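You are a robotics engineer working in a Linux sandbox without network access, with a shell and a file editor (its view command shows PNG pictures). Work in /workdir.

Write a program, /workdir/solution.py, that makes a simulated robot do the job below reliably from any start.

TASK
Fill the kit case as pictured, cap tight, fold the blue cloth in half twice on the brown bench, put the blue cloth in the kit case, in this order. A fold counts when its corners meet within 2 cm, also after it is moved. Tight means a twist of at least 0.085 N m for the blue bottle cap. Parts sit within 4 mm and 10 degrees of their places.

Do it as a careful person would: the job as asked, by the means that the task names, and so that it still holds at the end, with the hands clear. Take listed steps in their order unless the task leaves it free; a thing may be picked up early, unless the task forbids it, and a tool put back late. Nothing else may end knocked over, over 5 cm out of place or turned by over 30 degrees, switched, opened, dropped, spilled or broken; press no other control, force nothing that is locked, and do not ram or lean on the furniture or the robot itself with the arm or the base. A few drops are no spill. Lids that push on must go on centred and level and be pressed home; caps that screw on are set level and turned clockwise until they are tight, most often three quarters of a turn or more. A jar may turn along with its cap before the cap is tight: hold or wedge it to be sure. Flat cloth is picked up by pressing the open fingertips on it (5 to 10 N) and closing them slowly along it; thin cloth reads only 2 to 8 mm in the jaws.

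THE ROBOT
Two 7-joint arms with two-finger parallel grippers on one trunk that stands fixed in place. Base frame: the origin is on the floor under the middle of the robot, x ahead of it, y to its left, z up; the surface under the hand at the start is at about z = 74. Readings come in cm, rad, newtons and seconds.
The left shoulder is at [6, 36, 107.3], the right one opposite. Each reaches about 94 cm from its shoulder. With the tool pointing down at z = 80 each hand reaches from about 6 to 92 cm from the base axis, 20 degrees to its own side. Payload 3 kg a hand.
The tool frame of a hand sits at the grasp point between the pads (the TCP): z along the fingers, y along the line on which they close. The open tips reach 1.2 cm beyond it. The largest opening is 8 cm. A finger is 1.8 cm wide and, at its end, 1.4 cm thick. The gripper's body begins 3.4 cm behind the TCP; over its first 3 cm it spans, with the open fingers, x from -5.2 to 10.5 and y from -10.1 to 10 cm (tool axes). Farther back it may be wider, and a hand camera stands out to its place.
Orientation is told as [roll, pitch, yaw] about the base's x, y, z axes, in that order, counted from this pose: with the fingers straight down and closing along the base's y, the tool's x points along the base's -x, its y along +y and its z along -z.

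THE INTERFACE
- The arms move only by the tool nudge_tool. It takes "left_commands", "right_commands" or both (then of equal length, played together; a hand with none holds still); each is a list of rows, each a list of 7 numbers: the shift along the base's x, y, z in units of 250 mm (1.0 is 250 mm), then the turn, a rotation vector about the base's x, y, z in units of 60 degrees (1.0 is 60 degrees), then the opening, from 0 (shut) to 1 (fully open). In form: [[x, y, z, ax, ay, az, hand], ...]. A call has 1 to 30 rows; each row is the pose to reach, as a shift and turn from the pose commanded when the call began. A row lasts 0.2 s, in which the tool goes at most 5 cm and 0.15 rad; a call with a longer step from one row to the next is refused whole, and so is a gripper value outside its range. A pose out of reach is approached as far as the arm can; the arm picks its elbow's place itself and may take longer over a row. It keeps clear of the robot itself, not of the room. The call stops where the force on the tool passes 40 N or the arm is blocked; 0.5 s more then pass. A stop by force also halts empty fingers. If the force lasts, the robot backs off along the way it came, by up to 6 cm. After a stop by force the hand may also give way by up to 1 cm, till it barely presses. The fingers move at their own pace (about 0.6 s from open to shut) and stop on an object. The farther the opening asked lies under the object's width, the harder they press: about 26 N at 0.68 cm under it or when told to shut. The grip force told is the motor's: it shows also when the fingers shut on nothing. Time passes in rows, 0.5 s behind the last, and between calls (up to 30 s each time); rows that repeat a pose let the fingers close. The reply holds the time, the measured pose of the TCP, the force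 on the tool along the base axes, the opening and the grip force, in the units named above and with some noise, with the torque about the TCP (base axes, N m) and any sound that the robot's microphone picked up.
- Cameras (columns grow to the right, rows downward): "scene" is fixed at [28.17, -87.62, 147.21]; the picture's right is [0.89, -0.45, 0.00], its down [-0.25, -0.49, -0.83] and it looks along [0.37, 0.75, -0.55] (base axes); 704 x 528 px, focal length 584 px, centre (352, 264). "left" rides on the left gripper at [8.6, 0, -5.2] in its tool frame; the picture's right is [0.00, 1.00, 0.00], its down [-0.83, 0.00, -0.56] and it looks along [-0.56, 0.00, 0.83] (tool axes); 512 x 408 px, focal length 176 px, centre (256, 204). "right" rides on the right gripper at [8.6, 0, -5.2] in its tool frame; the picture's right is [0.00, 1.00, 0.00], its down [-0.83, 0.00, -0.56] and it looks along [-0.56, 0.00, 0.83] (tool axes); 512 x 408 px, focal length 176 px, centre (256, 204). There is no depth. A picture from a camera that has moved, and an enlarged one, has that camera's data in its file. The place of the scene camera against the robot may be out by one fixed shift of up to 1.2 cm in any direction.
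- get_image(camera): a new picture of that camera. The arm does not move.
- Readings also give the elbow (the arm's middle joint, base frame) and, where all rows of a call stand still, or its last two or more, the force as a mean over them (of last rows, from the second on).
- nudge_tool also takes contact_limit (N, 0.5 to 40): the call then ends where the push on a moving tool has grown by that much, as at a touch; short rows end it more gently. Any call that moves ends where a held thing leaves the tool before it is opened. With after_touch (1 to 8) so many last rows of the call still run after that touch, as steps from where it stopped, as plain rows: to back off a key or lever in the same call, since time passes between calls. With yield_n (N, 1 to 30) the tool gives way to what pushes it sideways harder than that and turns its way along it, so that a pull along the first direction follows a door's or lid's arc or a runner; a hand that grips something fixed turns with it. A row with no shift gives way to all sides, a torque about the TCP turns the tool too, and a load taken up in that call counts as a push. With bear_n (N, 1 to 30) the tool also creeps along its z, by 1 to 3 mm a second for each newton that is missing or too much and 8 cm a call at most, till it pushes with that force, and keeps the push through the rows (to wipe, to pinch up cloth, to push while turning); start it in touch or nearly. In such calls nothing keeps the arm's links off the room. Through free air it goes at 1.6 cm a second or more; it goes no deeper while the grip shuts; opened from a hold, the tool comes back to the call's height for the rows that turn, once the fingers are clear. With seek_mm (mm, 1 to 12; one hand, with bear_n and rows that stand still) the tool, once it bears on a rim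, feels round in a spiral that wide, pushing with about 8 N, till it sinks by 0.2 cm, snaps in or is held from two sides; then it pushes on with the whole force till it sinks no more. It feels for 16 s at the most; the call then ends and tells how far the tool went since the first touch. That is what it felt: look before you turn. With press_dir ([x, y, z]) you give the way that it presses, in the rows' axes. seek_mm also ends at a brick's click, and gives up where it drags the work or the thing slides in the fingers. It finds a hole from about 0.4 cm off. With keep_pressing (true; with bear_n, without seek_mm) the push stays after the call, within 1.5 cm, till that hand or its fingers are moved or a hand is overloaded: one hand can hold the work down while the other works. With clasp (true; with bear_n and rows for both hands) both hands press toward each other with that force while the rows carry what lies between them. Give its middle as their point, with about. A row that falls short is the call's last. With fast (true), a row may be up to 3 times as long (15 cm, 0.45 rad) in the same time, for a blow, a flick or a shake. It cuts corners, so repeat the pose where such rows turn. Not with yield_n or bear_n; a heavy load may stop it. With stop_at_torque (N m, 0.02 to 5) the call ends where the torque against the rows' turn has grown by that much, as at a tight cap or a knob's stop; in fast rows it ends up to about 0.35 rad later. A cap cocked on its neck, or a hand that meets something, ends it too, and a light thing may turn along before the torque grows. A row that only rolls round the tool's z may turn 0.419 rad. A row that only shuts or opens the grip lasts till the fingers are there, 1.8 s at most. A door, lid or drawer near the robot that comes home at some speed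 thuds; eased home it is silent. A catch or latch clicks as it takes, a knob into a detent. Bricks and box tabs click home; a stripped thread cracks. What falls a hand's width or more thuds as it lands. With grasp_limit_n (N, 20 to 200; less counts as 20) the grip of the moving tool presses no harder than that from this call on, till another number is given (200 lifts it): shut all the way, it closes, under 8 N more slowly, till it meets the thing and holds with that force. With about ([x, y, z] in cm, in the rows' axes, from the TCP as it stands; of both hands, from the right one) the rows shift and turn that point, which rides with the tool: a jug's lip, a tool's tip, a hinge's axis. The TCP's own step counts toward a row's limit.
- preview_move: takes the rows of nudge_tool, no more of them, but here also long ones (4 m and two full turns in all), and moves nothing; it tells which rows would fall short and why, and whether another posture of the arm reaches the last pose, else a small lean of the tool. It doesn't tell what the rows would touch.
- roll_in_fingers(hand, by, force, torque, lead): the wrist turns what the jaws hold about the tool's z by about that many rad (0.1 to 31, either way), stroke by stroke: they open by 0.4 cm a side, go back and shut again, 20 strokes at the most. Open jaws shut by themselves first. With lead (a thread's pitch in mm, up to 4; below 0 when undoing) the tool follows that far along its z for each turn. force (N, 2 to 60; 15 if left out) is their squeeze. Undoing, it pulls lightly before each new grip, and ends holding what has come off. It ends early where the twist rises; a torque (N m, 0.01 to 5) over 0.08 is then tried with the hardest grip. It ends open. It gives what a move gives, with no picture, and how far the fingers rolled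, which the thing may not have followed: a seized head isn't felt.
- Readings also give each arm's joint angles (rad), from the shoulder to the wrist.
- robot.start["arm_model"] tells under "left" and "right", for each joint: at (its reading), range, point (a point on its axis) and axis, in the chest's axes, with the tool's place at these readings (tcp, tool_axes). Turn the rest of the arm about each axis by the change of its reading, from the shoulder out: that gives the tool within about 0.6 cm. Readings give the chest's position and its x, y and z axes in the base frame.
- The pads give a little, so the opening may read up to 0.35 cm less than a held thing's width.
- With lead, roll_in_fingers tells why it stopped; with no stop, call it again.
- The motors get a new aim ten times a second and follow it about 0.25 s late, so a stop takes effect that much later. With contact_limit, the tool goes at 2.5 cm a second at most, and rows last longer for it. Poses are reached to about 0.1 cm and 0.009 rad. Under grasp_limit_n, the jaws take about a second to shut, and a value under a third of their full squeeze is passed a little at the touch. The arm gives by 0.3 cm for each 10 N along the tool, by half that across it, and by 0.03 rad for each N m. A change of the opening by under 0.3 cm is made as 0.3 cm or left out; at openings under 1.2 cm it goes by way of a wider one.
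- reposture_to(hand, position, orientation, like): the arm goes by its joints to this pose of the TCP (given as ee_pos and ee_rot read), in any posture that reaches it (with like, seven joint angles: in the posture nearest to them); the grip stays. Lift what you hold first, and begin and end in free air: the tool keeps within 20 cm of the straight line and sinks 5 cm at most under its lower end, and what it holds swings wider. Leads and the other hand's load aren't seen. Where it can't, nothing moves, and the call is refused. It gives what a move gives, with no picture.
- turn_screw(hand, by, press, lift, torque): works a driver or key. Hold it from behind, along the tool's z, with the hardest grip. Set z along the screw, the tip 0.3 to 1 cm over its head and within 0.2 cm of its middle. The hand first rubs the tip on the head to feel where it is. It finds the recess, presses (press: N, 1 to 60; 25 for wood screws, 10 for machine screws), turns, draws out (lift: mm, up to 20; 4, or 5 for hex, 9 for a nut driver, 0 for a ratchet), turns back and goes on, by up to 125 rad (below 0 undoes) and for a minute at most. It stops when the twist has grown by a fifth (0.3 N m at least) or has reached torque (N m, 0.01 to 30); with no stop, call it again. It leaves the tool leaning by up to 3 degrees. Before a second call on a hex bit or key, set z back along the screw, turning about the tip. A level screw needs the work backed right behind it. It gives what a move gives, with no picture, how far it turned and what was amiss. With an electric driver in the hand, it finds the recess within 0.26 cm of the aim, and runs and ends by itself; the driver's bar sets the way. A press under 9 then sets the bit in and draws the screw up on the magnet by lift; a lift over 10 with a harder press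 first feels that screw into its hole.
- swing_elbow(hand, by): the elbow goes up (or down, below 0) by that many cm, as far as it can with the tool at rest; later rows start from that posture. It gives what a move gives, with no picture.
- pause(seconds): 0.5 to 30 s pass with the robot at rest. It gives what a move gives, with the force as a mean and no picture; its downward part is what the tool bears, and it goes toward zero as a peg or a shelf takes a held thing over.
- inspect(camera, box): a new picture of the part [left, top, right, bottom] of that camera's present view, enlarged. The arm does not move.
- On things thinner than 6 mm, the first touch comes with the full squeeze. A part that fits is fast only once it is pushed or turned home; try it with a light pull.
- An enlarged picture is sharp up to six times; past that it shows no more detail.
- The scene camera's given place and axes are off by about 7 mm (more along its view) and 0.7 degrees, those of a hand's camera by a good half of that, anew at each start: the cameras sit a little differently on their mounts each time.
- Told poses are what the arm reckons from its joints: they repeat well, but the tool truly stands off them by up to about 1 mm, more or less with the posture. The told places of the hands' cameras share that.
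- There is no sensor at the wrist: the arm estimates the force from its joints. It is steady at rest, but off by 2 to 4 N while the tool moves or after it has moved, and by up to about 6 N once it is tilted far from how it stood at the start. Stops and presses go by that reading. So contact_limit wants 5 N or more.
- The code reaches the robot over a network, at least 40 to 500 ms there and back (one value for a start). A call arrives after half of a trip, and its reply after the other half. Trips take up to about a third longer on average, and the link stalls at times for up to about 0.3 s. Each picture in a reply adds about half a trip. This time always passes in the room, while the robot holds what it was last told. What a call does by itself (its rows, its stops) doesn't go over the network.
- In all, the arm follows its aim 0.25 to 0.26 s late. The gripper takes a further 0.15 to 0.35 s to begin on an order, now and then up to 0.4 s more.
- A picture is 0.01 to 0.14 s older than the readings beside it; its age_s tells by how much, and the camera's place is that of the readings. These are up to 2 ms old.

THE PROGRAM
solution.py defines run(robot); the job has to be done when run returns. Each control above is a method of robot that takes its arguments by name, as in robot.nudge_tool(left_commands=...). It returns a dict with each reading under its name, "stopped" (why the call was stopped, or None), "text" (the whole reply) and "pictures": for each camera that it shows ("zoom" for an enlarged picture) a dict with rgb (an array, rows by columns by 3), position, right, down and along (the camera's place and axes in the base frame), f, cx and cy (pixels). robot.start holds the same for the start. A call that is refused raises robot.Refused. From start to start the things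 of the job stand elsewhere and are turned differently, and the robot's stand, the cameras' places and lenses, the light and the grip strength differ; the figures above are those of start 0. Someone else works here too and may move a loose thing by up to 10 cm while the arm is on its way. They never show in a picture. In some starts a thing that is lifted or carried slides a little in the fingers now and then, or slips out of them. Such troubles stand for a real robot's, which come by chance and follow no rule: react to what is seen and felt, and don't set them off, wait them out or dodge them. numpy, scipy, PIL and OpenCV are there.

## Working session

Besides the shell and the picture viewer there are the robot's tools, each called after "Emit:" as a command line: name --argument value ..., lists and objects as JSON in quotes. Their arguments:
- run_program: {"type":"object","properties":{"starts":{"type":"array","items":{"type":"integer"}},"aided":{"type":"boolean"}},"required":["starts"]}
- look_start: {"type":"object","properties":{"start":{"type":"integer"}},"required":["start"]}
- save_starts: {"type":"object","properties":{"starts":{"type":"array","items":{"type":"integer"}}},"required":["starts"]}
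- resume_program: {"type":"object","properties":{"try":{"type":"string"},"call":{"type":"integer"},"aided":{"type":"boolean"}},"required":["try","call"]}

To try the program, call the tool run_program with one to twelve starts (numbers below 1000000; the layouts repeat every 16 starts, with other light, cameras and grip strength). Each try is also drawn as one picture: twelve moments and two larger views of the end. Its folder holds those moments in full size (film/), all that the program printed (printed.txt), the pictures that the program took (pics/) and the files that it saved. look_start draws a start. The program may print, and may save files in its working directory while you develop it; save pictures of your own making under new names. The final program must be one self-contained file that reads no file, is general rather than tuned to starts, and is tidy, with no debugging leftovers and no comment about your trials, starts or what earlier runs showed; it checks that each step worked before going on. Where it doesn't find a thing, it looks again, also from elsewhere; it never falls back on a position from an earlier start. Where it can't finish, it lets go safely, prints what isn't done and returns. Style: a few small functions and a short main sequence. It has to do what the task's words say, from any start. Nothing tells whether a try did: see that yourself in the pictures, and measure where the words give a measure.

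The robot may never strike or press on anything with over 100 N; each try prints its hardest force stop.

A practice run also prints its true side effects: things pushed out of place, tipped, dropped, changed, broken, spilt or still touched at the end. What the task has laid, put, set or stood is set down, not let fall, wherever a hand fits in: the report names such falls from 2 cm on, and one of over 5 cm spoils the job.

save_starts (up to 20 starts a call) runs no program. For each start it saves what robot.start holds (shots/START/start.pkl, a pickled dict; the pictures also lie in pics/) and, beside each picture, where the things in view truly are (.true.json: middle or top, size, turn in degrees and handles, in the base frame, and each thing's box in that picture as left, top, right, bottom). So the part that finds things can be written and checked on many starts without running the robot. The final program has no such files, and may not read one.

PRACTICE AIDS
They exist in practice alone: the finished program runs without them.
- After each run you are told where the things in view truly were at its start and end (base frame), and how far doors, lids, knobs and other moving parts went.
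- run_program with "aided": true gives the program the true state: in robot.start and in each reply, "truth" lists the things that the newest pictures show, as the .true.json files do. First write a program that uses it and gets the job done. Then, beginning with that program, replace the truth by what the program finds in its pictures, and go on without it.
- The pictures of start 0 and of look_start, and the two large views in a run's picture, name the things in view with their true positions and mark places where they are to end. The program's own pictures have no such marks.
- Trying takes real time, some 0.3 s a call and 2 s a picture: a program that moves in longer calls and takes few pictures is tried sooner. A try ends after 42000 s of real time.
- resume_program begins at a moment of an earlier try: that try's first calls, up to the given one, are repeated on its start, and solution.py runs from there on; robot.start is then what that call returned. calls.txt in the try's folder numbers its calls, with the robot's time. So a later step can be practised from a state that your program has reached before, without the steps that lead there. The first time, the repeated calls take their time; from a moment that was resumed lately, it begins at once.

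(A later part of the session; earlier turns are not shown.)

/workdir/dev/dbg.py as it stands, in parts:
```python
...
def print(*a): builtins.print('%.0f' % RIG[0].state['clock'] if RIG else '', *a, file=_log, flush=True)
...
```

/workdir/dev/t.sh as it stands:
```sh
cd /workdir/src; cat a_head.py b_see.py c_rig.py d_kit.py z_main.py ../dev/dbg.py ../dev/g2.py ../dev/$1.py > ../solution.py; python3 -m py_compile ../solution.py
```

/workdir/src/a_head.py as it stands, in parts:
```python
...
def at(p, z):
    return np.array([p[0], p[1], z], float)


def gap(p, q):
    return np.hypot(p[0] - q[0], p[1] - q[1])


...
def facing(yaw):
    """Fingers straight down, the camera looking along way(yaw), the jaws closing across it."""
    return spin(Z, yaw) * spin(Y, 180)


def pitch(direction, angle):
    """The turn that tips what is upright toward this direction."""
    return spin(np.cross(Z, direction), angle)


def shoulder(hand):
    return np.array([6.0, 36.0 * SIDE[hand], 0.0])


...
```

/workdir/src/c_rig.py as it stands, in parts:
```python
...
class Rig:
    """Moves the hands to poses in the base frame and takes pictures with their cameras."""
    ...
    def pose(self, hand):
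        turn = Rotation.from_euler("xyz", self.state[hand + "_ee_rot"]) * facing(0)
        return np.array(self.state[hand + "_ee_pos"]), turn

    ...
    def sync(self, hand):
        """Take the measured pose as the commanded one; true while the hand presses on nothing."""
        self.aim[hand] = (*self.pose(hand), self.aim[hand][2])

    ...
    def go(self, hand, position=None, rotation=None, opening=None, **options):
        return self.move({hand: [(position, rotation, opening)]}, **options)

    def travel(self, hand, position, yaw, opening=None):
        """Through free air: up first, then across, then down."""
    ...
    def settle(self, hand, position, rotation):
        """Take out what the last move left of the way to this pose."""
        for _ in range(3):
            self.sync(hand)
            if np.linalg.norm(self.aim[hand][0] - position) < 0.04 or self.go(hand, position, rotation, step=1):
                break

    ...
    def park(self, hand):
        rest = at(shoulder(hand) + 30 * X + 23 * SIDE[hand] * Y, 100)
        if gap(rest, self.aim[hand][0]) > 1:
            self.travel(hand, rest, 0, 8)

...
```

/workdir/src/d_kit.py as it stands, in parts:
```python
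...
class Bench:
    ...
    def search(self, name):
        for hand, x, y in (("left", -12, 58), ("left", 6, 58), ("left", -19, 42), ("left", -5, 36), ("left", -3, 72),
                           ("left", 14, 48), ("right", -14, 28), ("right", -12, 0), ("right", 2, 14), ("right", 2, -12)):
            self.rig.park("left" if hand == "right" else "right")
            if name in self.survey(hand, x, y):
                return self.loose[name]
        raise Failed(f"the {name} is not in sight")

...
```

Emit:
run_program --starts '[0,16,36,52,78,94,108,124,128,158,174,183]' --aided true

```text
start 0: the program ran to its end; ended at 233 s after 116 calls; force stops 3, the hardest at 56 N; side effects: none; picture: runs/044_start0/film.png
truly, at the start (base frame, cm): silver dip bottle middle [71.6, 45.4, 77.6], turned 162.0 degrees; red polish pot middle [42.6, 40.7, 76.1], turned 57.0 degrees; round brush middle [70.7, 36.8, 79.2], turned 89.0 degrees; blue bottle cap middle [42.3, 31.1, 74.8], turned 29.0 degrees; white pot lid middle [52.6, 33.1, 74.5], turned 79.0 degrees; blue cloth middle [51.8, 6.5, 74.0], its own corners [[35.5, 21.6, 74.1], [36.8, -8.7, 74.1], [67.1, -8.0, 74.1], [65.9, 22.2, 74.1]], 100% lying open; brown bench top [64.0, 8.0, 74.0], turned -90.0 degrees; kit case top [46.0, -22.0, 74.4], turned -90.0 degrees; brush block middle [70.7, 36.8, 75.2], turned -91.0 degrees; kit case middle [49.0, -22.0, 75.5], turned -90.0 degrees
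truly, at the end (base frame, cm): silver dip bottle middle [71.6, 45.4, 77.6], turned 162.0 degrees; red polish pot middle [42.6, 40.7, 76.1], turned 57.0 degrees; round brush middle [70.7, 36.8, 79.2], turned 89.0 degrees; blue bottle cap middle [42.3, 31.1, 74.8], turned 29.0 degrees; white pot lid middle [52.6, 33.1, 74.5], turned 79.0 degrees; blue cloth middle [47.6, 5.1, 74.6], its own corners [[43.7, 20.8, 74.2], [43.9, -6.5, 74.1], [47.3, -1.8, 74.3], [46.4, 11.7, 74.1]], 46% lying open; brown bench top [64.0, 8.0, 74.0], turned -90.0 degrees; kit case top [46.0, -22.0, 74.4], turned -90.0 degrees; brush block middle [70.7, 36.8, 75.2], turned -91.0 degrees; care kit leaflet middle [84.4, -3.9, 87.3], turned -85.0 degrees; kit case middle [49.0, -22.0, 75.5], turned -90.0 degrees

start 16: the program ran to its end; ended at 204 s after 126 calls; force stops 4, the hardest at 72 N; side effects: silver cloth is still touched; picture: runs/044_start16/film.png
truly, at the start (base frame, cm): silver dip bottle middle [71.6, 45.4, 77.6], turned 162.0 degrees; red polish pot middle [42.6, 40.7, 76.1], turned 57.0 degrees; round brush middle [70.7, 36.8, 79.2], turned 89.0 degrees; blue bottle cap middle [42.3, 31.1, 74.8], turned 29.0 degrees; white pot lid middle [52.6, 33.1, 74.5], turned 79.0 degrees; blue cloth middle [51.8, 6.5, 74.0], its own corners [[35.5, 21.6, 74.1], [36.8, -8.7, 74.1], [67.1, -8.0, 74.1], [65.9, 22.2, 74.1]], 100% lying open; brown bench top [64.0, 8.0, 74.0], turned -90.0 degrees; kit case top [46.0, -22.0, 74.4], turned -90.0 degrees; care kit leaflet middle [84.4, -3.9, 87.3], turned -85.0 degrees; kit case middle [49.0, -22.0, 75.5], turned -90.0 degrees; brush block middle [70.7, 36.8, 75.2], turned -91.0 degrees
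truly, at the end (base frame, cm): silver dip bottle middle [71.6, 45.4, 77.6], turned 162.0 degrees; red polish pot middle [42.6, 40.7, 76.1], turned 57.0 degrees; round brush middle [70.7, 36.8, 79.2], turned 89.0 degrees; blue bottle cap middle [42.3, 31.1, 74.8], turned 29.0 degrees; white pot lid middle [52.6, 33.1, 74.5], turned 79.0 degrees; blue cloth middle [46.1, 6.9, 74.8], its own corners [[37.7, 20.8, 74.5], [34.8, -4.2, 74.1], [61.5, -5.8, 74.1], [55.6, 23.8, 74.1]], 74% lying open; brown bench top [64.0, 8.0, 74.0], turned -90.0 degrees; kit case middle [49.0, -22.0, 75.5], turned -90.0 degrees; brush block middle [70.7, 36.8, 75.2], turned -91.0 degrees; care kit leaflet middle [84.4, -3.9, 87.3], turned -85.0 degrees

start 36: the program ran to its end; ended at 222 s after 120 calls; force stops 0; side effects: none; picture: runs/044_start36/film.png
truly, at the start (base frame, cm): silver dip bottle middle [42.5, 38.1, 77.6], turned -62.0 degrees; red polish pot middle [51.6, 26.2, 76.1], turned -141.0 degrees; round brush middle [58.8, 34.0, 79.2], turned 97.0 degrees; blue bottle cap middle [57.8, 27.0, 74.8], turned -94.0 degrees; white pot lid middle [41.2, 30.8, 74.5], turned 141.0 degrees; blue cloth middle [49.1, 2.2, 74.0], its own corners [[33.4, 17.9, 74.1], [33.5, -12.3, 74.1], [63.8, -12.9, 74.1], [63.8, 17.4, 74.1]], 100% lying open; brown bench top [64.0, 3.0, 74.0], turned -90.0 degrees; kit case top [46.0, -27.0, 74.4], turned -90.0 degrees; brush block middle [58.8, 34.0, 75.2], turned -83.0 degrees; kit case middle [49.0, -27.0, 75.5], turned -90.0 degrees; care kit leaflet middle [85.4, 14.3, 87.3], turned -95.0 degrees
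truly, at the end (base frame, cm): silver dip bottle middle [42.5, 38.1, 77.6], turned -62.0 degrees; red polish pot middle [51.6, 26.2, 76.1], turned -141.0 degrees; round brush middle [58.8, 34.0, 79.2], turned 97.0 degrees; blue bottle cap middle [57.8, 27.0, 74.8], turned -94.0 degrees; white pot lid middle [41.2, 30.8, 74.5], turned 141.0 degrees; blue cloth middle [43.9, 4.3, 74.4], its own corners [[36.8, 15.7, 75.2], [36.8, -9.5, 74.3], [37.0, -10.2, 74.1], [37.5, 18.8, 74.1]], 47% lying open; brown bench top [64.0, 3.0, 74.0], turned -90.0 degrees; kit case top [46.0, -27.0, 74.4], turned -90.0 degrees; brush block middle [58.8, 34.0, 75.2], turned -83.0 degrees; care kit leaflet middle [85.4, 14.3, 87.3], turned -95.0 degrees; kit case middle [49.0, -27.0, 75.5], turned -90.0 degrees

start 52: the program crashed; ended at 203 s after 115 calls; force stops 7, the hardest at 83 N; side effects: none; picture: runs/044_start52/film.png
truly, at the start (base frame, cm): silver dip bottle middle [42.5, 38.1, 77.6], turned -62.0 degrees; red polish pot middle [51.6, 26.2, 76.1], turned -141.0 degrees; round brush middle [58.8, 34.0, 79.2], turned 97.0 degrees; blue bottle cap middle [57.8, 27.0, 74.8], turned -94.0 degrees; white pot lid middle [41.2, 30.8, 74.5], turned 141.0 degrees; blue cloth middle [49.1, 2.2, 74.0], its own corners [[33.4, 17.9, 74.1], [33.5, -12.3, 74.1], [63.8, -12.9, 74.1], [63.8, 17.4, 74.1]], 100% lying open; brown bench top [64.0, 3.0, 74.0], turned -90.0 degrees; kit case top [46.0, -27.0, 74.4], turned -90.0 degrees; brush block middle [58.8, 34.0, 75.2], turned -83.0 degrees; kit case middle [49.0, -27.0, 75.5], turned -90.0 degrees; care kit leaflet middle [85.4, 14.3, 87.3], turned -95.0 degrees
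truly, at the end (base frame, cm): silver dip bottle middle [42.5, 38.1, 77.6], turned -62.0 degrees; red polish pot middle [51.6, 26.2, 76.1], turned -141.0 degrees; round brush middle [58.8, 34.0, 79.2], turned 97.0 degrees; blue bottle cap middle [57.8, 27.0, 74.8], turned -94.0 degrees; white pot lid middle [41.2, 30.8, 74.5], turned 141.0 degrees; blue cloth middle [42.4, -0.5, 74.3], its own corners [[37.6, 15.8, 74.4], [39.9, -13.2, 74.1], [53.9, -16.2, 74.1], [55.7, 13.7, 74.1]], 75% lying open; brown bench top [64.0, 3.0, 74.0], turned -90.0 degrees; kit case top [46.0, -27.0, 74.4], turned -90.0 degrees; kit case middle [49.0, -27.0, 75.5], turned -90.0 degrees; brush block middle [58.8, 34.0, 75.2], turned -83.0 degrees
Traceback (most recent call last):
  File "solution.py", line 952, in run
    a = pinch(rig, {h: edge_at(rig, h, t[h], u) + e * u for h in t}, u, R, O, tilt, depth, 'A%s' % (par,))
                       ~~~~~~~^^^^^^^^^^^^^^^^^
  File "solution.py", line 941, in edge_at
    return t + d * ((p - t) @ d).min()
                   ~~~~~~~~~~~~~~~~~^^
ValueError: zero-size array to reduction operation minimum which has no identity

start 78: the program ran to its end; ended at 232 s after 117 calls; force stops 4, the hardest at 70 N; side effects: none; picture: runs/044_start78/film.png
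truly, at the start (base frame, cm): silver dip bottle middle [62.8, 29.0, 77.6], turned -15.0 degrees; red polish pot middle [58.5, 36.8, 76.1], turned 176.0 degrees; round brush middle [51.1, 27.1, 79.2], turned 98.0 degrees; blue bottle cap middle [31.4, 29.9, 74.8], turned -59.0 degrees; white pot lid middle [40.1, 24.7, 74.5], turned -43.0 degrees; blue cloth middle [43.3, 0.8, 74.0], its own corners [[28.4, 17.2, 74.1], [27.0, -13.0, 74.1], [57.3, -15.0, 74.1], [58.7, 15.2, 74.1]], 100% lying open; brown bench top [54.0, -2.0, 74.0], turned -90.0 degrees; kit case top [36.0, -32.0, 74.4], turned -90.0 degrees; care kit leaflet middle [70.1, -4.0, 87.3], turned -90.0 degrees; brush block middle [51.1, 27.1, 75.2], turned -82.0 degrees; kit case middle [39.0, -32.0, 75.5], turned -90.0 degrees
truly, at the end (base frame, cm): silver dip bottle middle [62.8, 29.0, 77.6], turned -15.0 degrees; red polish pot middle [58.5, 36.8, 76.1], turned 176.0 degrees; round brush middle [51.1, 27.1, 79.2], turned 98.0 degrees; blue bottle cap middle [31.4, 29.9, 74.8], turned -59.0 degrees; white pot lid middle [40.1, 24.7, 74.5], turned -43.0 degrees; blue cloth middle [38.5, 1.0, 74.6], its own corners [[36.4, 15.7, 74.1], [32.0, -11.9, 74.2], [35.3, -12.3, 74.1], [39.0, 8.2, 74.1]], 44% lying open; brown bench top [54.0, -2.0, 74.0], turned -90.0 degrees; kit case top [36.0, -32.0, 74.4], turned -90.0 degrees; brush block middle [51.1, 27.1, 75.2], turned -82.0 degrees; care kit leaflet middle [70.1, -4.0, 87.3], turned -90.0 degrees; kit case middle [39.0, -32.0, 75.5], turned -90.0 degrees

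start 94: the program ran to its end; ended at 279 s after 131 calls; force stops 16, the hardest at 93 N; side effects: none; picture: runs/044_start94/film.png
truly, at the start (base frame, cm): silver dip bottle middle [62.7, 29.0, 77.6], turned -15.0 degrees; red polish pot middle [58.5, 36.8, 76.1], turned 177.0 degrees; round brush middle [51.0, 27.1, 79.2], turned 98.0 degrees; blue bottle cap middle [31.4, 29.9, 74.8], turned -59.0 degrees; white pot lid middle [40.1, 24.7, 74.5], turned -43.0 degrees; blue cloth middle [43.3, 0.8, 74.0], its own corners [[28.4, 17.2, 74.1], [27.0, -13.0, 74.1], [57.3, -15.0, 74.1], [58.7, 15.3, 74.1]], 100% lying open; brown bench top [54.0, -2.0, 74.0], turned -90.0 degrees; kit case top [36.0, -32.0, 74.4], turned -90.0 degrees; care kit leaflet middle [70.1, -4.0, 87.3], turned -90.0 degrees; brush block middle [51.0, 27.1, 75.2], turned -82.0 degrees; kit case middle [39.0, -32.0, 75.5], turned -90.0 degrees
truly, at the end (base frame, cm): silver dip bottle middle [62.7, 29.0, 77.6], turned -15.0 degrees; red polish pot middle [58.5, 36.8, 76.1], turned 177.0 degrees; round brush middle [51.0, 27.1, 79.2], turned 98.0 degrees; blue bottle cap middle [31.4, 29.9, 74.8], turned -59.0 degrees; white pot lid middle [40.1, 24.7, 74.5], turned -43.0 degrees; blue cloth middle [35.3, -2.0, 74.3], its own corners [[23.3, 14.8, 74.2], [28.7, -12.9, 75.3], [44.5, -19.8, 74.1], [52.4, 9.1, 74.1]], 86% lying open; brown bench top [54.0, -2.0, 74.0], turned -90.0 degrees; kit case top [36.0, -32.0, 74.4], turned -90.0 degrees; kit case middle [39.0, -32.0, 75.5], turned -90.0 degrees; brush block middle [51.0, 27.1, 75.2], turned -82.0 degrees; care kit leaflet middle [70.1, -4.0, 87.3], turned -90.0 degrees

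start 108: the program ran to its end; ended at 218 s after 115 calls; force stops 1, the hardest at 52 N; side effects: none; picture: runs/044_start108/film.png
truly, at the start (base frame, cm): silver dip bottle middle [64.6, 27.9, 77.6], turned -18.0 degrees; red polish pot middle [48.7, 21.5, 76.1], turned 161.0 degrees; round brush middle [70.7, 20.5, 79.2], turned 67.0 degrees; blue bottle cap middle [58.5, 32.6, 74.8], turned -101.0 degrees; white pot lid middle [44.9, 28.4, 74.5], turned -148.0 degrees; blue cloth middle [49.7, -7.0, 74.0], its own corners [[31.3, 5.4, 74.1], [37.2, -24.3, 74.1], [67.1, -18.9, 74.1], [61.2, 10.8, 74.1]], 100% lying open; brown bench top [64.0, -7.0, 74.0], turned -90.0 degrees; kit case top [46.0, -37.0, 74.4], turned -90.0 degrees; care kit leaflet middle [84.4, -12.3, 87.3], turned -87.0 degrees; kit case middle [49.0, -37.0, 75.5], turned -90.0 degrees; brush block middle [70.7, 20.5, 75.2], turned -113.0 degrees
truly, at the end (base frame, cm): silver dip bottle middle [64.6, 27.9, 77.6], turned -18.0 degrees; red polish pot middle [48.7, 21.5, 76.1], turned 161.0 degrees; round brush middle [70.7, 20.5, 79.2], turned 67.0 degrees; blue bottle cap middle [58.5, 32.6, 74.8], turned -101.0 degrees; white pot lid middle [44.9, 28.4, 74.5], turned -148.0 degrees; blue cloth middle [45.6, -5.4, 74.7], its own corners [[46.1, 7.1, 74.1], [38.4, -19.1, 74.1], [37.2, -19.0, 74.1], [47.8, 0.8, 74.1]], 43% lying open; brown bench top [64.0, -7.0, 74.0], turned -90.0 degrees; kit case top [46.0, -37.0, 74.4], turned -90.0 degrees; brush block middle [70.7, 20.5, 75.2], turned -113.0 degrees; care kit leaflet middle [84.4, -12.3, 87.3], turned -87.0 degrees; kit case middle [49.0, -37.0, 75.5], turned -90.0 degrees

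start 124: the program ran to its end; ended at 230 s after 126 calls; force stops 9, the hardest at 100 N; side effects: none; picture: runs/044_start124/film.png
truly, at the start (base frame, cm): silver dip bottle middle [64.6, 27.8, 77.6], turned -18.0 degrees; red polish pot middle [48.7, 21.5, 76.1], turned 161.0 degrees; round brush middle [70.7, 20.5, 79.2], turned 67.0 degrees; blue bottle cap middle [58.5, 32.6, 74.8], turned -101.0 degrees; white pot lid middle [44.9, 28.4, 74.5], turned -148.0 degrees; blue cloth middle [49.7, -7.0, 74.0], its own corners [[31.3, 5.4, 74.1], [37.2, -24.3, 74.1], [67.1, -18.9, 74.1], [61.2, 10.8, 74.1]], 100% lying open; brown bench top [64.0, -7.0, 74.0], turned -90.0 degrees; kit case top [46.0, -37.0, 74.4], turned -90.0 degrees; care kit leaflet middle [84.4, -12.4, 87.3], turned -87.0 degrees; kit case middle [49.0, -37.0, 75.5], turned -90.0 degrees; brush block middle [70.7, 20.5, 75.2], turned -113.0 degrees
truly, at the end (base frame, cm): silver dip bottle middle [64.6, 27.8, 77.6], turned -18.0 degrees; red polish pot middle [48.7, 21.5, 76.1], turned 161.0 degrees; round brush middle [70.7, 20.5, 79.2], turned 67.0 degrees; blue bottle cap middle [58.5, 32.6, 74.8], turned -101.0 degrees; white pot lid middle [44.9, 28.4, 74.5], turned -148.0 degrees; blue cloth middle [43.1, -9.3, 74.3], its own corners [[26.2, 1.0, 72.8], [36.7, -23.8, 74.1], [60.1, -20.6, 74.1], [52.7, 8.7, 74.1]], 88% lying open; brown bench top [64.0, -7.0, 74.0], turned -90.0 degrees; kit case top [46.0, -37.0, 74.4], turned -90.0 degrees; kit case middle [49.0, -37.0, 75.5], turned -90.0 degrees

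start 128: the program ran to its end; ended at 261 s after 114 calls; force stops 0; side effects: none; picture: runs/044_start128/film.png
truly, at the start (base frame, cm): silver dip bottle middle [71.6, 45.4, 77.6], turned 162.0 degrees; red polish pot middle [42.6, 40.7, 76.1], turned 57.0 degrees; round brush middle [70.7, 36.9, 79.2], turned 89.0 degrees; blue bottle cap middle [42.3, 31.1, 74.8], turned 29.0 degrees; white pot lid middle [52.5, 33.1, 74.5], turned 79.0 degrees; blue cloth middle [51.8, 6.5, 74.0], its own corners [[35.5, 21.6, 74.1], [36.8, -8.7, 74.1], [67.1, -8.0, 74.1], [65.9, 22.3, 74.1]], 100% lying open; brown bench top [64.0, 8.0, 74.0], turned -90.0 degrees; kit case top [46.0, -22.0, 74.4], turned -90.0 degrees; care kit leaflet middle [84.4, -3.9, 87.3], turned -85.0 degrees; kit case middle [49.0, -22.0, 75.5], turned -90.0 degrees
truly, at the end (base frame, cm): silver dip bottle middle [71.6, 45.4, 77.6], turned 162.0 degrees; red polish pot middle [42.6, 40.7, 76.1], turned 57.0 degrees; round brush middle [70.7, 36.9, 79.2], turned 89.0 degrees; blue bottle cap middle [42.3, 31.1, 74.8], turned 29.0 degrees; white pot lid middle [52.5, 33.1, 74.5], turned 79.0 degrees; blue cloth middle [48.9, 9.9, 74.6], its own corners [[52.8, 16.5, 74.1], [41.5, -3.7, 74.1], [40.5, -3.6, 74.1], [52.7, 15.5, 74.2]], 43% lying open; brown bench top [64.0, 8.0, 74.0], turned -90.0 degrees; kit case top [46.0, -22.0, 74.4], turned -90.0 degrees; brush block middle [70.7, 36.9, 75.2], turned -91.0 degrees; care kit leaflet middle [84.4, -3.9, 87.3], turned -85.0 degrees; kit case middle [49.0, -22.0, 75.5], turned -90.0 degrees

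start 158: the program ran to its end; ended at 240 s after 133 calls; force stops 20, the hardest at 83 N; side effects: none; picture: runs/044_start158/film.png
truly, at the start (base frame, cm): silver dip bottle middle [62.7, 29.0, 77.6], turned -15.0 degrees; red polish pot middle [58.5, 36.8, 76.1], turned 177.0 degrees; round brush middle [51.0, 27.1, 79.2], turned 98.0 degrees; blue bottle cap middle [31.4, 29.9, 74.8], turned -59.0 degrees; white pot lid middle [40.1, 24.7, 74.5], turned -43.0 degrees; blue cloth middle [43.3, 0.8, 74.0], its own corners [[28.4, 17.2, 74.1], [27.0, -13.0, 74.1], [57.3, -15.0, 74.1], [58.7, 15.3, 74.1]], 100% lying open; brown bench top [54.0, -2.0, 74.0], turned -90.0 degrees; kit case top [36.0, -32.0, 74.4], turned -90.0 degrees; care kit leaflet middle [70.1, -4.0, 87.3], turned -90.0 degrees; brush block middle [51.0, 27.1, 75.2], turned -82.0 degrees; kit case middle [39.0, -32.0, 75.5], turned -90.0 degrees
truly, at the end (base frame, cm): silver dip bottle middle [62.7, 29.0, 77.6], turned -15.0 degrees; red polish pot middle [58.5, 36.8, 76.1], turned 177.0 degrees; round brush middle [51.0, 27.1, 79.2], turned 98.0 degrees; blue bottle cap middle [31.4, 29.9, 74.8], turned -59.0 degrees; white pot lid middle [40.1, 24.7, 74.5], turned -43.0 degrees; blue cloth middle [33.4, -0.3, 74.3], its own corners [[24.2, 14.8, 74.1], [18.4, -9.3, 74.1], [47.1, -15.7, 74.1], [47.3, 14.5, 74.1]], 87% lying open; brown bench top [54.0, -2.0, 74.0], turned -90.0 degrees; brush block middle [51.0, 27.1, 75.2], turned -82.0 degrees; kit case middle [39.0, -32.0, 75.5], turned -90.0 degrees; care kit leaflet middle [70.1, -4.0, 87.3], turned -90.0 degrees

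start 174: the program crashed; ended at 196 s after 103 calls; force stops 4, the hardest at 52 N; side effects: none; picture: runs/044_start174/film.png
truly, at the start (base frame, cm): silver dip bottle middle [62.7, 29.0, 77.6], turned -15.0 degrees; red polish pot middle [58.5, 36.8, 76.1], turned 177.0 degrees; round brush middle [51.0, 27.1, 79.2], turned 98.0 degrees; blue bottle cap middle [31.4, 29.9, 74.8], turned -59.0 degrees; white pot lid middle [40.1, 24.7, 74.5], turned -43.0 degrees; blue cloth middle [43.3, 0.8, 74.0], its own corners [[28.4, 17.2, 74.1], [27.0, -13.0, 74.1], [57.3, -15.0, 74.1], [58.7, 15.3, 74.1]], 100% lying open; brown bench top [54.0, -2.0, 74.0], turned -90.0 degrees; kit case top [36.0, -32.0, 74.4], turned -90.0 degrees; brush block middle [51.0, 27.1, 75.2], turned -82.0 degrees; care kit leaflet middle [70.1, -4.0, 87.3], turned -90.0 degrees; kit case middle [39.0, -32.0, 75.5], turned -90.0 degrees
truly, at the end (base frame, cm): silver dip bottle middle [62.7, 29.0, 77.6], turned -15.0 degrees; red polish pot middle [58.5, 36.8, 76.1], turned 177.0 degrees; round brush middle [51.0, 27.1, 79.2], turned 98.0 degrees; blue bottle cap middle [31.4, 29.9, 74.8], turned -59.0 degrees; white pot lid middle [40.1, 24.7, 74.5], turned -43.0 degrees; blue cloth middle [37.5, 0.1, 74.4], its own corners [[33.6, 15.1, 74.1], [29.8, -14.1, 74.1], [31.3, -14.6, 74.1], [35.7, 12.1, 74.1]], 47% lying open; brown bench top [54.0, -2.0, 74.0], turned -90.0 degrees; kit case top [36.0, -32.0, 74.4], turned -90.0 degrees; brush block middle [51.0, 27.1, 75.2], turned -82.0 degrees; care kit leaflet middle [70.1, -4.0, 87.3], turned -90.0 degrees; kit case middle [39.0, -32.0, 75.5], turned -90.0 degrees
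Traceback (most recent call last):
  File "solution.py", line 961, in run
    a = pinch(rig, {h: edge_at(rig, h, t, d, 0.2) - 0.4 * d}, d, {h: R}, O, tilt, depth, 'B%s %s %s' % (par, h, s))[h]
                       ~~~~~~~^^^^^^^^^^^^^^^^^^^
  File "solution.py", line 941, in edge_at
    return t + d * ((p - t) @ d).min()
                   ~~~~~~~~~~~~~~~~~^^
ValueError: zero-size array to reduction operation minimum which has no identity

start 183: the program ran to its end; ended at 228 s after 127 calls; force stops 5, the hardest at 74 N; side effects: none; picture: runs/044_start183/film.png
truly, at the start (base frame, cm): silver dip bottle middle [37.9, 48.3, 77.6], turned 138.0 degrees; red polish pot middle [33.7, 35.4, 76.1], turned 39.0 degrees; round brush middle [59.0, 23.6, 79.2], turned 81.0 degrees; blue bottle cap middle [48.4, 21.5, 74.8], turned -63.0 degrees; white pot lid middle [31.5, 24.7, 74.5], turned -101.0 degrees; blue cloth middle [36.0, 3.5, 74.0], its own corners [[19.8, 18.6, 74.1], [20.9, -11.6, 74.1], [51.3, -11.0, 74.1], [50.1, 19.2, 74.1]], 100% lying open; brown bench top [54.0, 3.0, 74.0], turned -90.0 degrees; kit case top [36.0, -27.0, 74.4], turned -90.0 degrees; brush block middle [59.0, 23.6, 75.2], turned -99.0 degrees; kit case middle [39.0, -27.0, 75.5], turned -90.0 degrees; care kit leaflet middle [76.8, -5.4, 87.3], turned -91.0 degrees
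truly, at the end (base frame, cm): silver dip bottle middle [37.9, 48.3, 77.6], turned 138.0 degrees; red polish pot middle [33.7, 35.4, 76.1], turned 39.0 degrees; round brush middle [59.0, 23.6, 79.2], turned 81.0 degrees; blue bottle cap middle [48.4, 21.5, 74.8], turned -63.0 degrees; white pot lid middle [31.5, 24.7, 74.5], turned -101.0 degrees; blue cloth middle [30.3, 2.0, 73.8], its own corners [[18.4, 17.0, 70.5], [18.7, -11.1, 69.8], [44.2, -13.4, 74.1], [44.8, 16.8, 74.1]], 92% lying open; brown bench top [54.0, 3.0, 74.0], turned -90.0 degrees; kit case top [36.0, -27.0, 74.4], turned -90.0 degrees; kit case middle [39.0, -27.0, 75.5], turned -90.0 degrees; brush block middle [59.0, 23.6, 75.2], turned -99.0 degrees
```

```bash
cd /workdir; python3 - <<'E'
import glob,re,collections
A=collections.defaultdict(list)
for d in sorted(glob.glob('runs/044_*')):
    L=open(d+'/log.txt').read().split('\n'); s=d.split('start')[1]
    for i,l in enumerate(L):
        m=re.search(r'shut ([AB]\(.*\)) (.*)',l)
        if m:
            w=m[2].split()
            st=('!'+re.findall(r'\((\w)\w+ hand\)',L[i-1]+'(x  hand)(xx hand)')[0]+''.join(re.findall(r'at (\d+) N',L[i-1])))*('STOP' in l)
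            A[m[1]].append(f'{s}:{w[0]}/{w[1]}{st}' if m[1][0]=='A' else f'{s}{w[0][0]}{w[1]}:{w[2]}{st}'+re.sub(r'\s+',',',L[i+1].split('lifted ')[-1]))
for k in sorted(A): print(k,' '.join(A[k]))
E
```

```text
A(-0.4, 1, 0.1, 4.5) 124:0.42/0.83 124:0.0/0.0 158:0.21/0.21!r77 158:0.53/0.28!l67 16:0.21/0.21 16:0.25/0.25 183:0.0/0.0 183:0.0/0.0!x 52:0.22/0.22 94:0.21/0.23 94:0.23/0.29!l50
A(-0.4, 1, 0.22, 4.5) 124:0.45/0.22!r52 124:0.0/0.0 158:0.21/0.21!l59 158:1.36/2.42!r41 16:0.21/0.21!l51 16:0.0/0.0!x 183:0.21/0.23!l62 183:0.0/0.25 52:0.22/0.25!l49 52:0.22/0.32 94:0.21/0.23!l52 94:0.21/0.29!r59
A(0.6, 0, 0.2, 4) 124:0.19/0.22!r52 124:0.0/0.0 158:0.0/0.21!l65 158:0.17/0.17!l48 16:0.2/0.0!l45 16:0.31/0.21!l47 183:0.13/0.19!l60 183:0.0/0.19 52:0.14/0.18!l52 52:0.18/0.25 94:0.0/0.23!l56 94:0.05/0.86!l57
A(0.6, 0.5, 0.15, 3) 124:0.7/0.7!r58 124:0.22/0.19 158:0.0/0.17!r60 158:0.17/0.17!l49 16:0.25/0.19 16:0.18/0.21!l 183:0.0/0.0!x 183:0.0/0.0 52:0.04/0.22!l69 94:0.0/0.0 94:0.0/0.21!r50
A(0.6, 0.5, 0.3, 4) 124:0.0/0.0!r56 124:0.22/0.26!r100 158:0.21/0.03!l49 158:0.0/0.0!x 16:0.19/0.17 16:0.0/0.22 183:0.0/0.0!x 183:0.21/0.0 52:0.0/0.18!l74 52:0.29/0.22!r48 94:0.05/0.18!l93 94:0.05/0.21!r59
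A(1.2, 0, 0.2, 3.5) 124:0.19/0.19 124:0.0/0.0 158:0.03/0.24!l78 158:0.14/0.21!l71 16:0.27/0.2 16:0.22/0.19 183:0.17/0.19!l74 183:0.0/0.0 52:0.18/0.25 52:0.83/0.14 94:0.0/0.18!l69 94:0.0/0.0!x
B(0.7, 0.3) 0l8:1.06[9.3,0.1] 108r3:0.27[9.3,8.,] 108l5.5:0.62[3.8,1.3] 128r8:0.33[8.1,7.8] 128l11:0.26[4.2,3.7] 174l3:0.3[8.,5.7] 36r5.5:0.35[8.9,7.8] 78r11:0.34[5.5,2.3]
B(1.5, 0.15) 0r8:0.36[8.1,6.5] 0l11:0.31[5.8,0.5] 108r5.5:0.43[8.2,8.4] 128r11:0.33[3.8,2.2] 174r3:0.3!r51[9.1,7.9] 36l3:0.26[9.6,7.9] 78l8:0.88[8.1,4.8]
B(1.5, 0.3) 0r3:0.36[9.2,8.7] 0l5.5:0.26[6.2,0.3] 108l8:0.27[5.9,5.9] 128r5.5:0.33[9.7,9.2] 174r11:0.2[3.1,2.8] 36r8:0.35[7.2,7.,] 36l11:0.78[8.5,1.7] 78l3:0.25!l70[8.5,7.6]
B(2, 0.45) 0l3:0.24!l41[11.,7.6] 108r11:0.27[6.6,4.7] 128r3:0.26[8.9,8.2] 128l5.5:0.2[1.3,1.,] 174r8:0.61!r52[8.2,7.2] 36l8:0.26[8.4,5.5] 78r5.5:0.37[5.1,3.8]
B(2.5, 0.15) 0r11:0.36[5.2,1.6] 108l3:0.76[9.8,8.2] 128l8:0.53[5.4,6.,] 174r5.5:0.32[7.9,8.,] 36r3:0.46[9.3,8.2] 36l5.5:0.75[8.2,7.5] 78r8:0.35[8.1,7.1] 78l11:0.29[2.8,2.1]
B(2.5, 0.3) 0r5.5:0.29[4.7,1.3] 108r8:0.54[7.9,6.7] 108l11:0.3[2.6,0.6] 128l3:0.46[10.,9.3] 174l8:0.32[6.7,4.5] 36r11:0.38[8.4,7.3] 78r3:0.28!r53[9.3,7.8] 78l5.5:0.37[3.,1.2]
```

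```bash
cd /workdir; for s in 94 124 16 78 0; do echo == $s; grep -E "STOP #|shut" runs/044_start$s/log.txt | sed -E 's/: the force on the tool passed its limit//; s/\(the read.*//; s/stopped in //' | cut -c1-90 | head -22 | tr '\n' '|'; echo; done; head -c 1500 runs/044_start94/printed.txt
```

```text
== 94
80 STOP #41 row 12 (left hand) at 80 N |85 STOP #42 row 3 (left hand) at 56 N |92   shut A(0.6, 0, 0.2, 4) 0.0 0.23 75.48 75.38 STOP|98 STOP #49 row 13 (left hand) at 53 N |103 STOP #50 row 3 (left hand) at 93 N |112   shut A(0.6, 0.5, 0.3, 4) 0.05 0.18 75.44 75.35 STOP|119 STOP #57 row 13 (left hand) at 73 N |124 STOP #58 row 5 (left hand) at 69 N |128   shut A(1.2, 0, 0.2, 3.5) 0.0 0.18 75.44 75.38 STOP|134 STOP #65 row 1 (left hand): the arm was blocked (hand on the other arm); the commanded|140   shut A(0.6, 0.5, 0.15, 3) 0.0 0.0 83.66 83.63 |152   shut A(-0.4, 1, 0.1, 4.5) 0.21 0.23 75.33 75.36 |164 STOP #80 row 7 (left hand) at 52 N |172   shut A(-0.4, 1, 0.22, 4.5) 0.21 0.23 75.32 75.41 STOP|179 STOP #87 row 11 (left hand) at 83 N |183 STOP #88 row 3 (left hand) at 57 N |191   shut A(0.6, 0, 0.2, 4) 0.05 0.86 75.41 75.36 STOP|197 STOP #95 row 13 (left hand) at 51 N |202 STOP #96 row 3 (right hand) at 59 N |211   shut A(0.6, 0.5, 0.3, 4) 0.05 0.21 75.43 75.38 STOP|224   shut A(1.2, 0, 0.2, 3.5) 0.0 0.0 83.83 81.05 STOP|231 STOP #111 row 12 (left hand) at 61 N |
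== 124
74 STOP #41 row 12 (right hand) at 62 N |78 STOP #42 row 3 (right hand) at 56 N |85   shut A(0.6, 0.5, 0.3, 4) 0.0 0.0 75.38 75.43 STOP|97   shut A(1.2, 0, 0.2, 3.5) 0.19 0.19 75.34 75.37 |107 STOP #57 row 8 (right hand) at 58 N |110   shut A(0.6, 0.5, 0.15, 3) 0.7 0.7 75.34 75.37 STOP|110 STOP #59 row 5 (right hand): the held thing left the tool; the commanded pose is now t|121   shut A(-0.4, 1, 0.1, 4.5) 0.42 0.83 75.30 75.32 |130 STOP #72 row 4 (right hand) at 52 N |138   shut A(-0.4, 1, 0.22, 4.5) 0.45 0.22 75.29 75.32 STOP|144 STOP #79 row 13 (right hand) at 57 N |149 STOP #80 row 3 (right hand) at 52 N |156   shut A(0.6, 0, 0.2, 4) 0.19 0.22 75.39 75.40 STOP|166 STOP #88 row 3 (right hand) at 100 N |174   shut A(0.6, 0.5, 0.3, 4) 0.22 0.26 75.36 75.37 STOP|186   shut A(1.2, 0, 0.2, 3.5) 0.0 0.0 77.12 77.77 |196   shut A(0.6, 0.5, 0.15, 3) 0.22 0.19 75.36 75.40 |208   shut A(-0.4, 1, 0.1, 4.5) 0.0 0.0 78.07 79.09 |216   shut A(-0.4, 1, 0.22, 4.5) 0.0 0.0 78.10 78.98 |223 STOP #123 row 4 (right hand) at 40 N |228   shut A(0.6, 0, 0.2, 4) 0.0 0.0 80.52 80.07 |228 STOP #125 row 5 (left hand) at 40 N |
== 16
75   shut A(-0.4, 1, 0.1, 4.5) 0.21 0.21 75.32 75.26 |83 STOP #49 row 4 (left hand) at 51 N |86   shut A(-0.4, 1, 0.22, 4.5) 0.21 0.21 75.29 75.25 STOP|90 STOP #56 row 13 (left hand) at 72 N |94 STOP #57 row 13 (left hand) at 45 N |99   shut A(0.6, 0, 0.2, 4) 0.2 0.0 75.38 75.35 STOP|110   shut A(0.6, 0.5, 0.3, 4) 0.19 0.17 75.36 75.29 |121   shut A(1.2, 0, 0.2, 3.5) 0.27 0.2 75.39 75.30 |132   shut A(0.6, 0.5, 0.15, 3) 0.25 0.19 75.39 75.33 |145   shut A(-0.4, 1, 0.1, 4.5) 0.25 0.25 75.31 75.24 |154   shut A(-0.4, 1, 0.22, 4.5) 0.0 0.0 83.30 83.38 STOP|160 STOP #101 row 6 (left hand) at 47 N |165   shut A(0.6, 0, 0.2, 4) 0.31 0.21 75.37 75.29 STOP|176   shut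 A(0.6, 0.5, 0.3, 4) 0.0 0.22 77.03 76.31 |176 STOP #110 row 5 (left hand): the arm was blocked (arm near the other arm); the command|186   shut A(1.2, 0, 0.2, 3.5) 0.22 0.19 75.46 75.39 |191 STOP #122 row 11 (left hand): the arm was blocked (forearm on the other arm); the comm|194 STOP #123 row 1 (left hand): the arm was blocked (arm near the other arm); the command|201   shut A(0.6, 0.5, 0.15, 3) 0.18 0.21 75.45 75.34 STOP|201 STOP #125 row 6 (left hand): the arm was blocked (hand on the other arm); the commande|
== 78
76 STOP #39 row 8 (left hand) at 49 N |84   shut  0.22 0.22 75.31 75.29 STOP|116   shut B(2.5, 0.15) right 8 0.35 75.36 |126 STOP #62 row 10 (right hand) at 53 N |131   shut B(2.5, 0.3) right 3 0.28 75.36 STOP|145   shut B(0.7, 0.3) right 11 0.34 75.36 |160   shut B(2, 0.45) right 5.5 0.37 75.33 |181   shut B(1.5, 0.15) left 8 0.88 75.29 |188 STOP #95 row 13 (left hand) at 45 N |192 STOP #96 row 5 (left hand) at 70 N |197   shut B(1.5, 0.3) left 3 0.25 75.34 STOP|212   shut B(2.5, 0.15) left 11 0.29 75.34 |226   shut B(2.5, 0.3) left 5.5 0.37 75.35 |
== 0
72 STOP #38 row 14 (left hand) at 44 N |76 STOP #39 row 4 (left hand) at 56 N |80   shut  0.19 0.22 75.36 75.35 STOP|112   shut B(1.5, 0.15) right 8 0.36 75.35 |127   shut B(1.5, 0.3) right 3 0.36 75.34 |143   shut B(2.5, 0.15) right 11 0.36 75.41 |158   shut B(2.5, 0.3) right 5.5 0.29 75.41 |180   shut B(0.7, 0.3) left 8 1.06 75.33 |192 STOP #95 row 4 (left hand) at 41 N |196   shut B(2, 0.45) left 3 0.24 75.35 STOP|211   shut B(1.5, 0.15) left 11 0.31 75.32 |227   shut B(1.5, 0.3) left 5.5 0.26 75.30 |
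```

```bash
cd /workdir/dev; cat > h3.py <<'E'

def run(robot):
    rig = Rig(robot); h = 'left'; rig.park('right')
    def trial(tag, p, yaw, mode, O=4.5):
        out = []
        rig.travel(h, at(p, 79), yaw, O)
        for i in range(3):
            rig.go(h, at(p, 75.6), facing(yaw), O, step=0.8, hold=1); rig.settle(h, at(p, 75.6), facing(yaw))
            if mode == 'fast': st = rig.go(h, at(p, 75.05), step=0.1, hold=8)
            if mode == 'slow': st = rig.go(h, at(p, 75.05), step=0.025, hold=8)
            if mode == 'bear': st = rig.go(h, rows=12, bear_n=6)
            if mode == 'limit': st = rig.go(h, at(p, 74.8), step=0.1, contact_limit=5)
            out.append('%s z%.2f F%.1f' % (''.join(re.findall(r'at (\d+) N', st)) and '!' + re.findall(r'at (\d+) N', st)[0], rig.pose(h)[0][2], rig.state[h + '_contact_force'][2]))
            rig.sync(h)
        print('T', tag, yaw, mode, *out)
    for tag, p in (('bare30', (34, 47)), ('cloth33', (31, 14)), ('cloth45', (42, 9))):
        for yaw, mode in ((-90, 'fast'), (0, 'fast'), (-90, 'slow'), (-90, 'bear'), (-90, 'limit')):
            trial(tag, p, yaw, mode)
        rig.go(h, at(p, 88))
E
sh t.sh h3
```

```text
(no output)
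```

Emit:
run_program --starts '[14]' --aided true

```text
start 14: the program ran to its end; ended at 399 s after 228 calls; force stops 11, the hardest at 80 N; side effects: none; picture: runs/045_start14/film.png
truly, at the start (base frame, cm): silver dip bottle middle [62.7, 29.0, 77.6], turned -15.0 degrees; red polish pot middle [58.5, 36.8, 76.1], turned 177.0 degrees; round brush middle [51.0, 27.1, 79.2], turned 98.0 degrees; blue bottle cap middle [31.4, 29.9, 74.8], turned -59.0 degrees; white pot lid middle [40.1, 24.7, 74.5], turned -43.0 degrees; blue cloth middle [43.3, 0.8, 74.0], its own corners [[28.4, 17.2, 74.1], [27.0, -13.0, 74.1], [57.3, -15.0, 74.1], [58.7, 15.3, 74.1]], 100% lying open; brown bench top [54.0, -2.0, 74.0], turned -90.0 degrees; kit case top [36.0, -32.0, 74.4], turned -90.0 degrees; care kit leaflet middle [70.1, -4.0, 87.3], turned -90.0 degrees; kit case middle [39.0, -32.0, 75.5], turned -90.0 degrees; brush block middle [51.0, 27.1, 75.2], turned -82.0 degrees
truly, at the end (base frame, cm): silver dip bottle middle [62.7, 29.0, 77.6], turned -15.0 degrees; red polish pot middle [58.5, 36.8, 76.1], turned 177.0 degrees; round brush middle [51.0, 27.1, 79.2], turned 98.0 degrees; blue bottle cap middle [31.4, 29.9, 74.8], turned -59.0 degrees; white pot lid middle [40.1, 24.7, 74.5], turned -43.0 degrees; blue cloth middle [43.2, 1.0, 74.0], its own corners [[28.3, 17.3, 74.1], [27.0, -12.9, 74.1], [57.2, -14.8, 74.1], [58.5, 15.5, 74.1]], 100% lying open; brown bench top [54.0, -2.0, 74.0], turned -90.0 degrees; kit case top [36.0, -32.0, 74.4], turned -90.0 degrees; brush block middle [51.0, 27.1, 75.2], turned -82.0 degrees; care kit leaflet middle [70.1, -4.0, 87.3], turned -90.0 degrees; kit case middle [39.0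, -32.0, 75.5], turned -90.0 degrees
```

```bash
cd /workdir; grep " T " runs/045_start14/log.txt
```

```text
29 T bare30 -90 fast  z75.22 F8.5  z75.22 F12.4  z75.23 F3.1
57 T bare30 0 fast  z75.23 F7.6  z75.22 F6.8  z75.22 F6.5
93 T bare30 -90 slow  z75.22 F11.3  z75.22 F10.1  z75.23 F7.0
116 T bare30 -90 bear  z75.22 F7.4  z75.22 F6.0  z75.22 F8.4
138 T bare30 -90 limit  z75.23 F0.6  z75.23 F0.9  z75.22 F1.6
162 T cloth33 -90 fast !63 z75.41 F0.6 !52 z75.34 F1.8 !57 z75.33 F4.5
188 T cloth33 0 fast !78 z75.37 F2.4 !77 z75.40 F0.3 !75 z75.36 F2.9
221 T cloth33 -90 slow !53 z75.36 F3.6 !60 z75.41 F2.0 !55 z75.34 F3.5
243 T cloth33 -90 bear  z75.34 F17.5 !80 z75.39 F1.0 !51 z75.43 F0.1
260 T cloth33 -90 limit  z75.36 F1.8  z75.37 F0.5  z75.37 F0.7
289 T cloth45 -90 fast  z75.33 F7.0  z75.32 F8.8  z75.30 F9.5
317 T cloth45 0 fast  z75.34 F9.1  z75.32 F8.4  z75.31 F11.2
355 T cloth45 -90 slow  z75.31 F16.9  z75.33 F5.8  z75.32 F10.3
377 T cloth45 -90 bear  z75.32 F14.8  z75.31 F6.1  z75.33 F6.8
398 T cloth45 -90 limit  z75.33 F0.4  z75.33 F0.2  z75.34 F0.3
```

```bash
cd /workdir/dev; cat > h3.py <<'E'

def run(robot):
    rig = Rig(robot); h = 'left'; rig.park('right')
    def trial(tag, p, lean, over=0.25, O=4.5):
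        out = []; R = pitch(Y, lean) * facing(-90); z0 = 74.1 + 1.23 * np.cos(np.radians(lean)) + 0.88 * abs(np.sin(np.radians(lean)))
        rig.go(h, at(p, 79), R, O)
        for i in range(3):
            q = np.array(p) + (0.5 * i, 0.3 * i)
            rig.go(h, at(q, z0 + 0.5), R, O, step=0.8, hold=1); rig.settle(h, at(q, z0 + 0.3), R)
            st = rig.go(h, at(q, z0 - over), step=0.1, hold=8); F = [rig.state[h + '_contact_force'][2]]
            out.append('%s z%.2f F%.0f' % (''.join(re.findall(r'at (\d+) N', st)) and '!' + re.findall(r'at (\d+) N', st)[0], rig.pose(h)[0][2] - z0, *F))
            rig.sync(h); rig.go(h, at(q, z0 + 1))
        print('T', tag, lean, over, *out)
    p = (31, 13); rig.travel(h, at(p, 85), -90, 4.5)
    for lean in (0, 4, 10, 20, -4, -10, -20): trial('cloth34', p, lean)
    for over in (0.03, 0.08, 0.15): trial('cloth34', p, 0, over)
    for q in ((35, 11), (39, 10)): trial('cloth%.0f' % gap(q, shoulder(h)), q, 0)
    rig.go(h, at(p, 85)); rig.state = rig.robot.swing_elbow(hand=h, by=-10); print('T elbow', rig.state['left_elbow']); rig.sync(h)
    trial('cloth34', p, 0)
    rig.go(h, at(p, 88))
E
sh t.sh h3
```

```text
(no output)
```

Emit:
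run_program --starts '[14]' --aided true

```text
start 14: the program ran to its end; ended at 349 s after 238 calls; force stops 19, the hardest at 76 N; side effects: none; picture: runs/046_start14/film.png
truly, at the start (base frame, cm): silver dip bottle middle [62.7, 29.0, 77.6], turned -15.0 degrees; red polish pot middle [58.5, 36.8, 76.1], turned 177.0 degrees; round brush middle [51.0, 27.1, 79.2], turned 98.0 degrees; blue bottle cap middle [31.4, 29.9, 74.8], turned -59.0 degrees; white pot lid middle [40.1, 24.7, 74.5], turned -43.0 degrees; blue cloth middle [43.3, 0.8, 74.0], its own corners [[28.4, 17.2, 74.1], [27.0, -13.0, 74.1], [57.3, -15.0, 74.1], [58.7, 15.3, 74.1]], 100% lying open; brown bench top [54.0, -2.0, 74.0], turned -90.0 degrees; kit case top [36.0, -32.0, 74.4], turned -90.0 degrees; care kit leaflet middle [70.1, -4.0, 87.3], turned -90.0 degrees; kit case middle [39.0, -32.0, 75.5], turned -90.0 degrees; brush block middle [51.0, 27.1, 75.2], turned -82.0 degrees
truly, at the end (base frame, cm): silver dip bottle middle [62.7, 29.0, 77.6], turned -15.0 degrees; red polish pot middle [58.5, 36.8, 76.1], turned 177.0 degrees; round brush middle [51.0, 27.1, 79.2], turned 98.0 degrees; blue bottle cap middle [31.4, 29.9, 74.8], turned -59.0 degrees; white pot lid middle [40.1, 24.7, 74.5], turned -43.0 degrees; blue cloth middle [43.2, 0.8, 74.0], its own corners [[28.3, 17.2, 74.1], [27.0, -13.0, 74.1], [57.3, -14.9, 74.1], [58.5, 15.4, 74.1]], 100% lying open; brown bench top [54.0, -2.0, 74.0], turned -90.0 degrees; kit case top [36.0, -32.0, 74.4], turned -90.0 degrees; brush block middle [51.0, 27.1, 75.2], turned -82.0 degrees; kit case middle [39.0, -32.0, 75.5], turned -90.0 degrees; care kit leaflet middle [70.1, -4.0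, 87.3], turned -90.0 degrees
```

```bash
cd /workdir; grep " T " runs/046_start14/log.txt; grep -c "out of" runs/046_start14/log.txt
```

```text
33 T cloth34 0 0.25 !69 z0.05 F1 !53 z0.12 F-0 !52 z0.02 F1
55 T cloth34 4 0.25 !56 z-0.01 F2 !76 z0.07 F0 !73 z0.02 F3
80 T cloth34 10 0.25 !50 z0.01 F6 !59 z0.09 F1 !48 z0.03 F0
106 T cloth34 20 0.25  z0.01 F1  z-0.01 F16  z0.00 F13
132 T cloth34 -4 0.25 !64 z0.01 F2 !51 z0.02 F0 !49 z-0.01 F6
156 T cloth34 -10 0.25 !47 z0.03 F1 !58 z0.03 F0 !73 z0.07 F0
184 T cloth34 -20 0.25  z0.00 F3  z0.01 F1  z-0.02 F31
211 T cloth34 0 0.03  z0.03 F2  z0.07 F1  z0.01 F3
238 T cloth34 0 0.08  z0.02 F3  z0.02 F2 !75 z0.02 F0
262 T cloth34 0 0.15  z0.08 F1 !55 z0.02 F2 !47 z0.05 F1
288 T cloth38 0 0.25 !59 z0.02 F1  z-0.01 F22  z0.00 F1
315 T cloth42 0 0.25  z0.00 F2  z-0.01 F6  z-0.01 F2
320 T elbow [-7.81, 17.38, 130.31]
347 T cloth34 0 0.25  z0.02 F28  z0.03 F30  z0.04 F3
0
```

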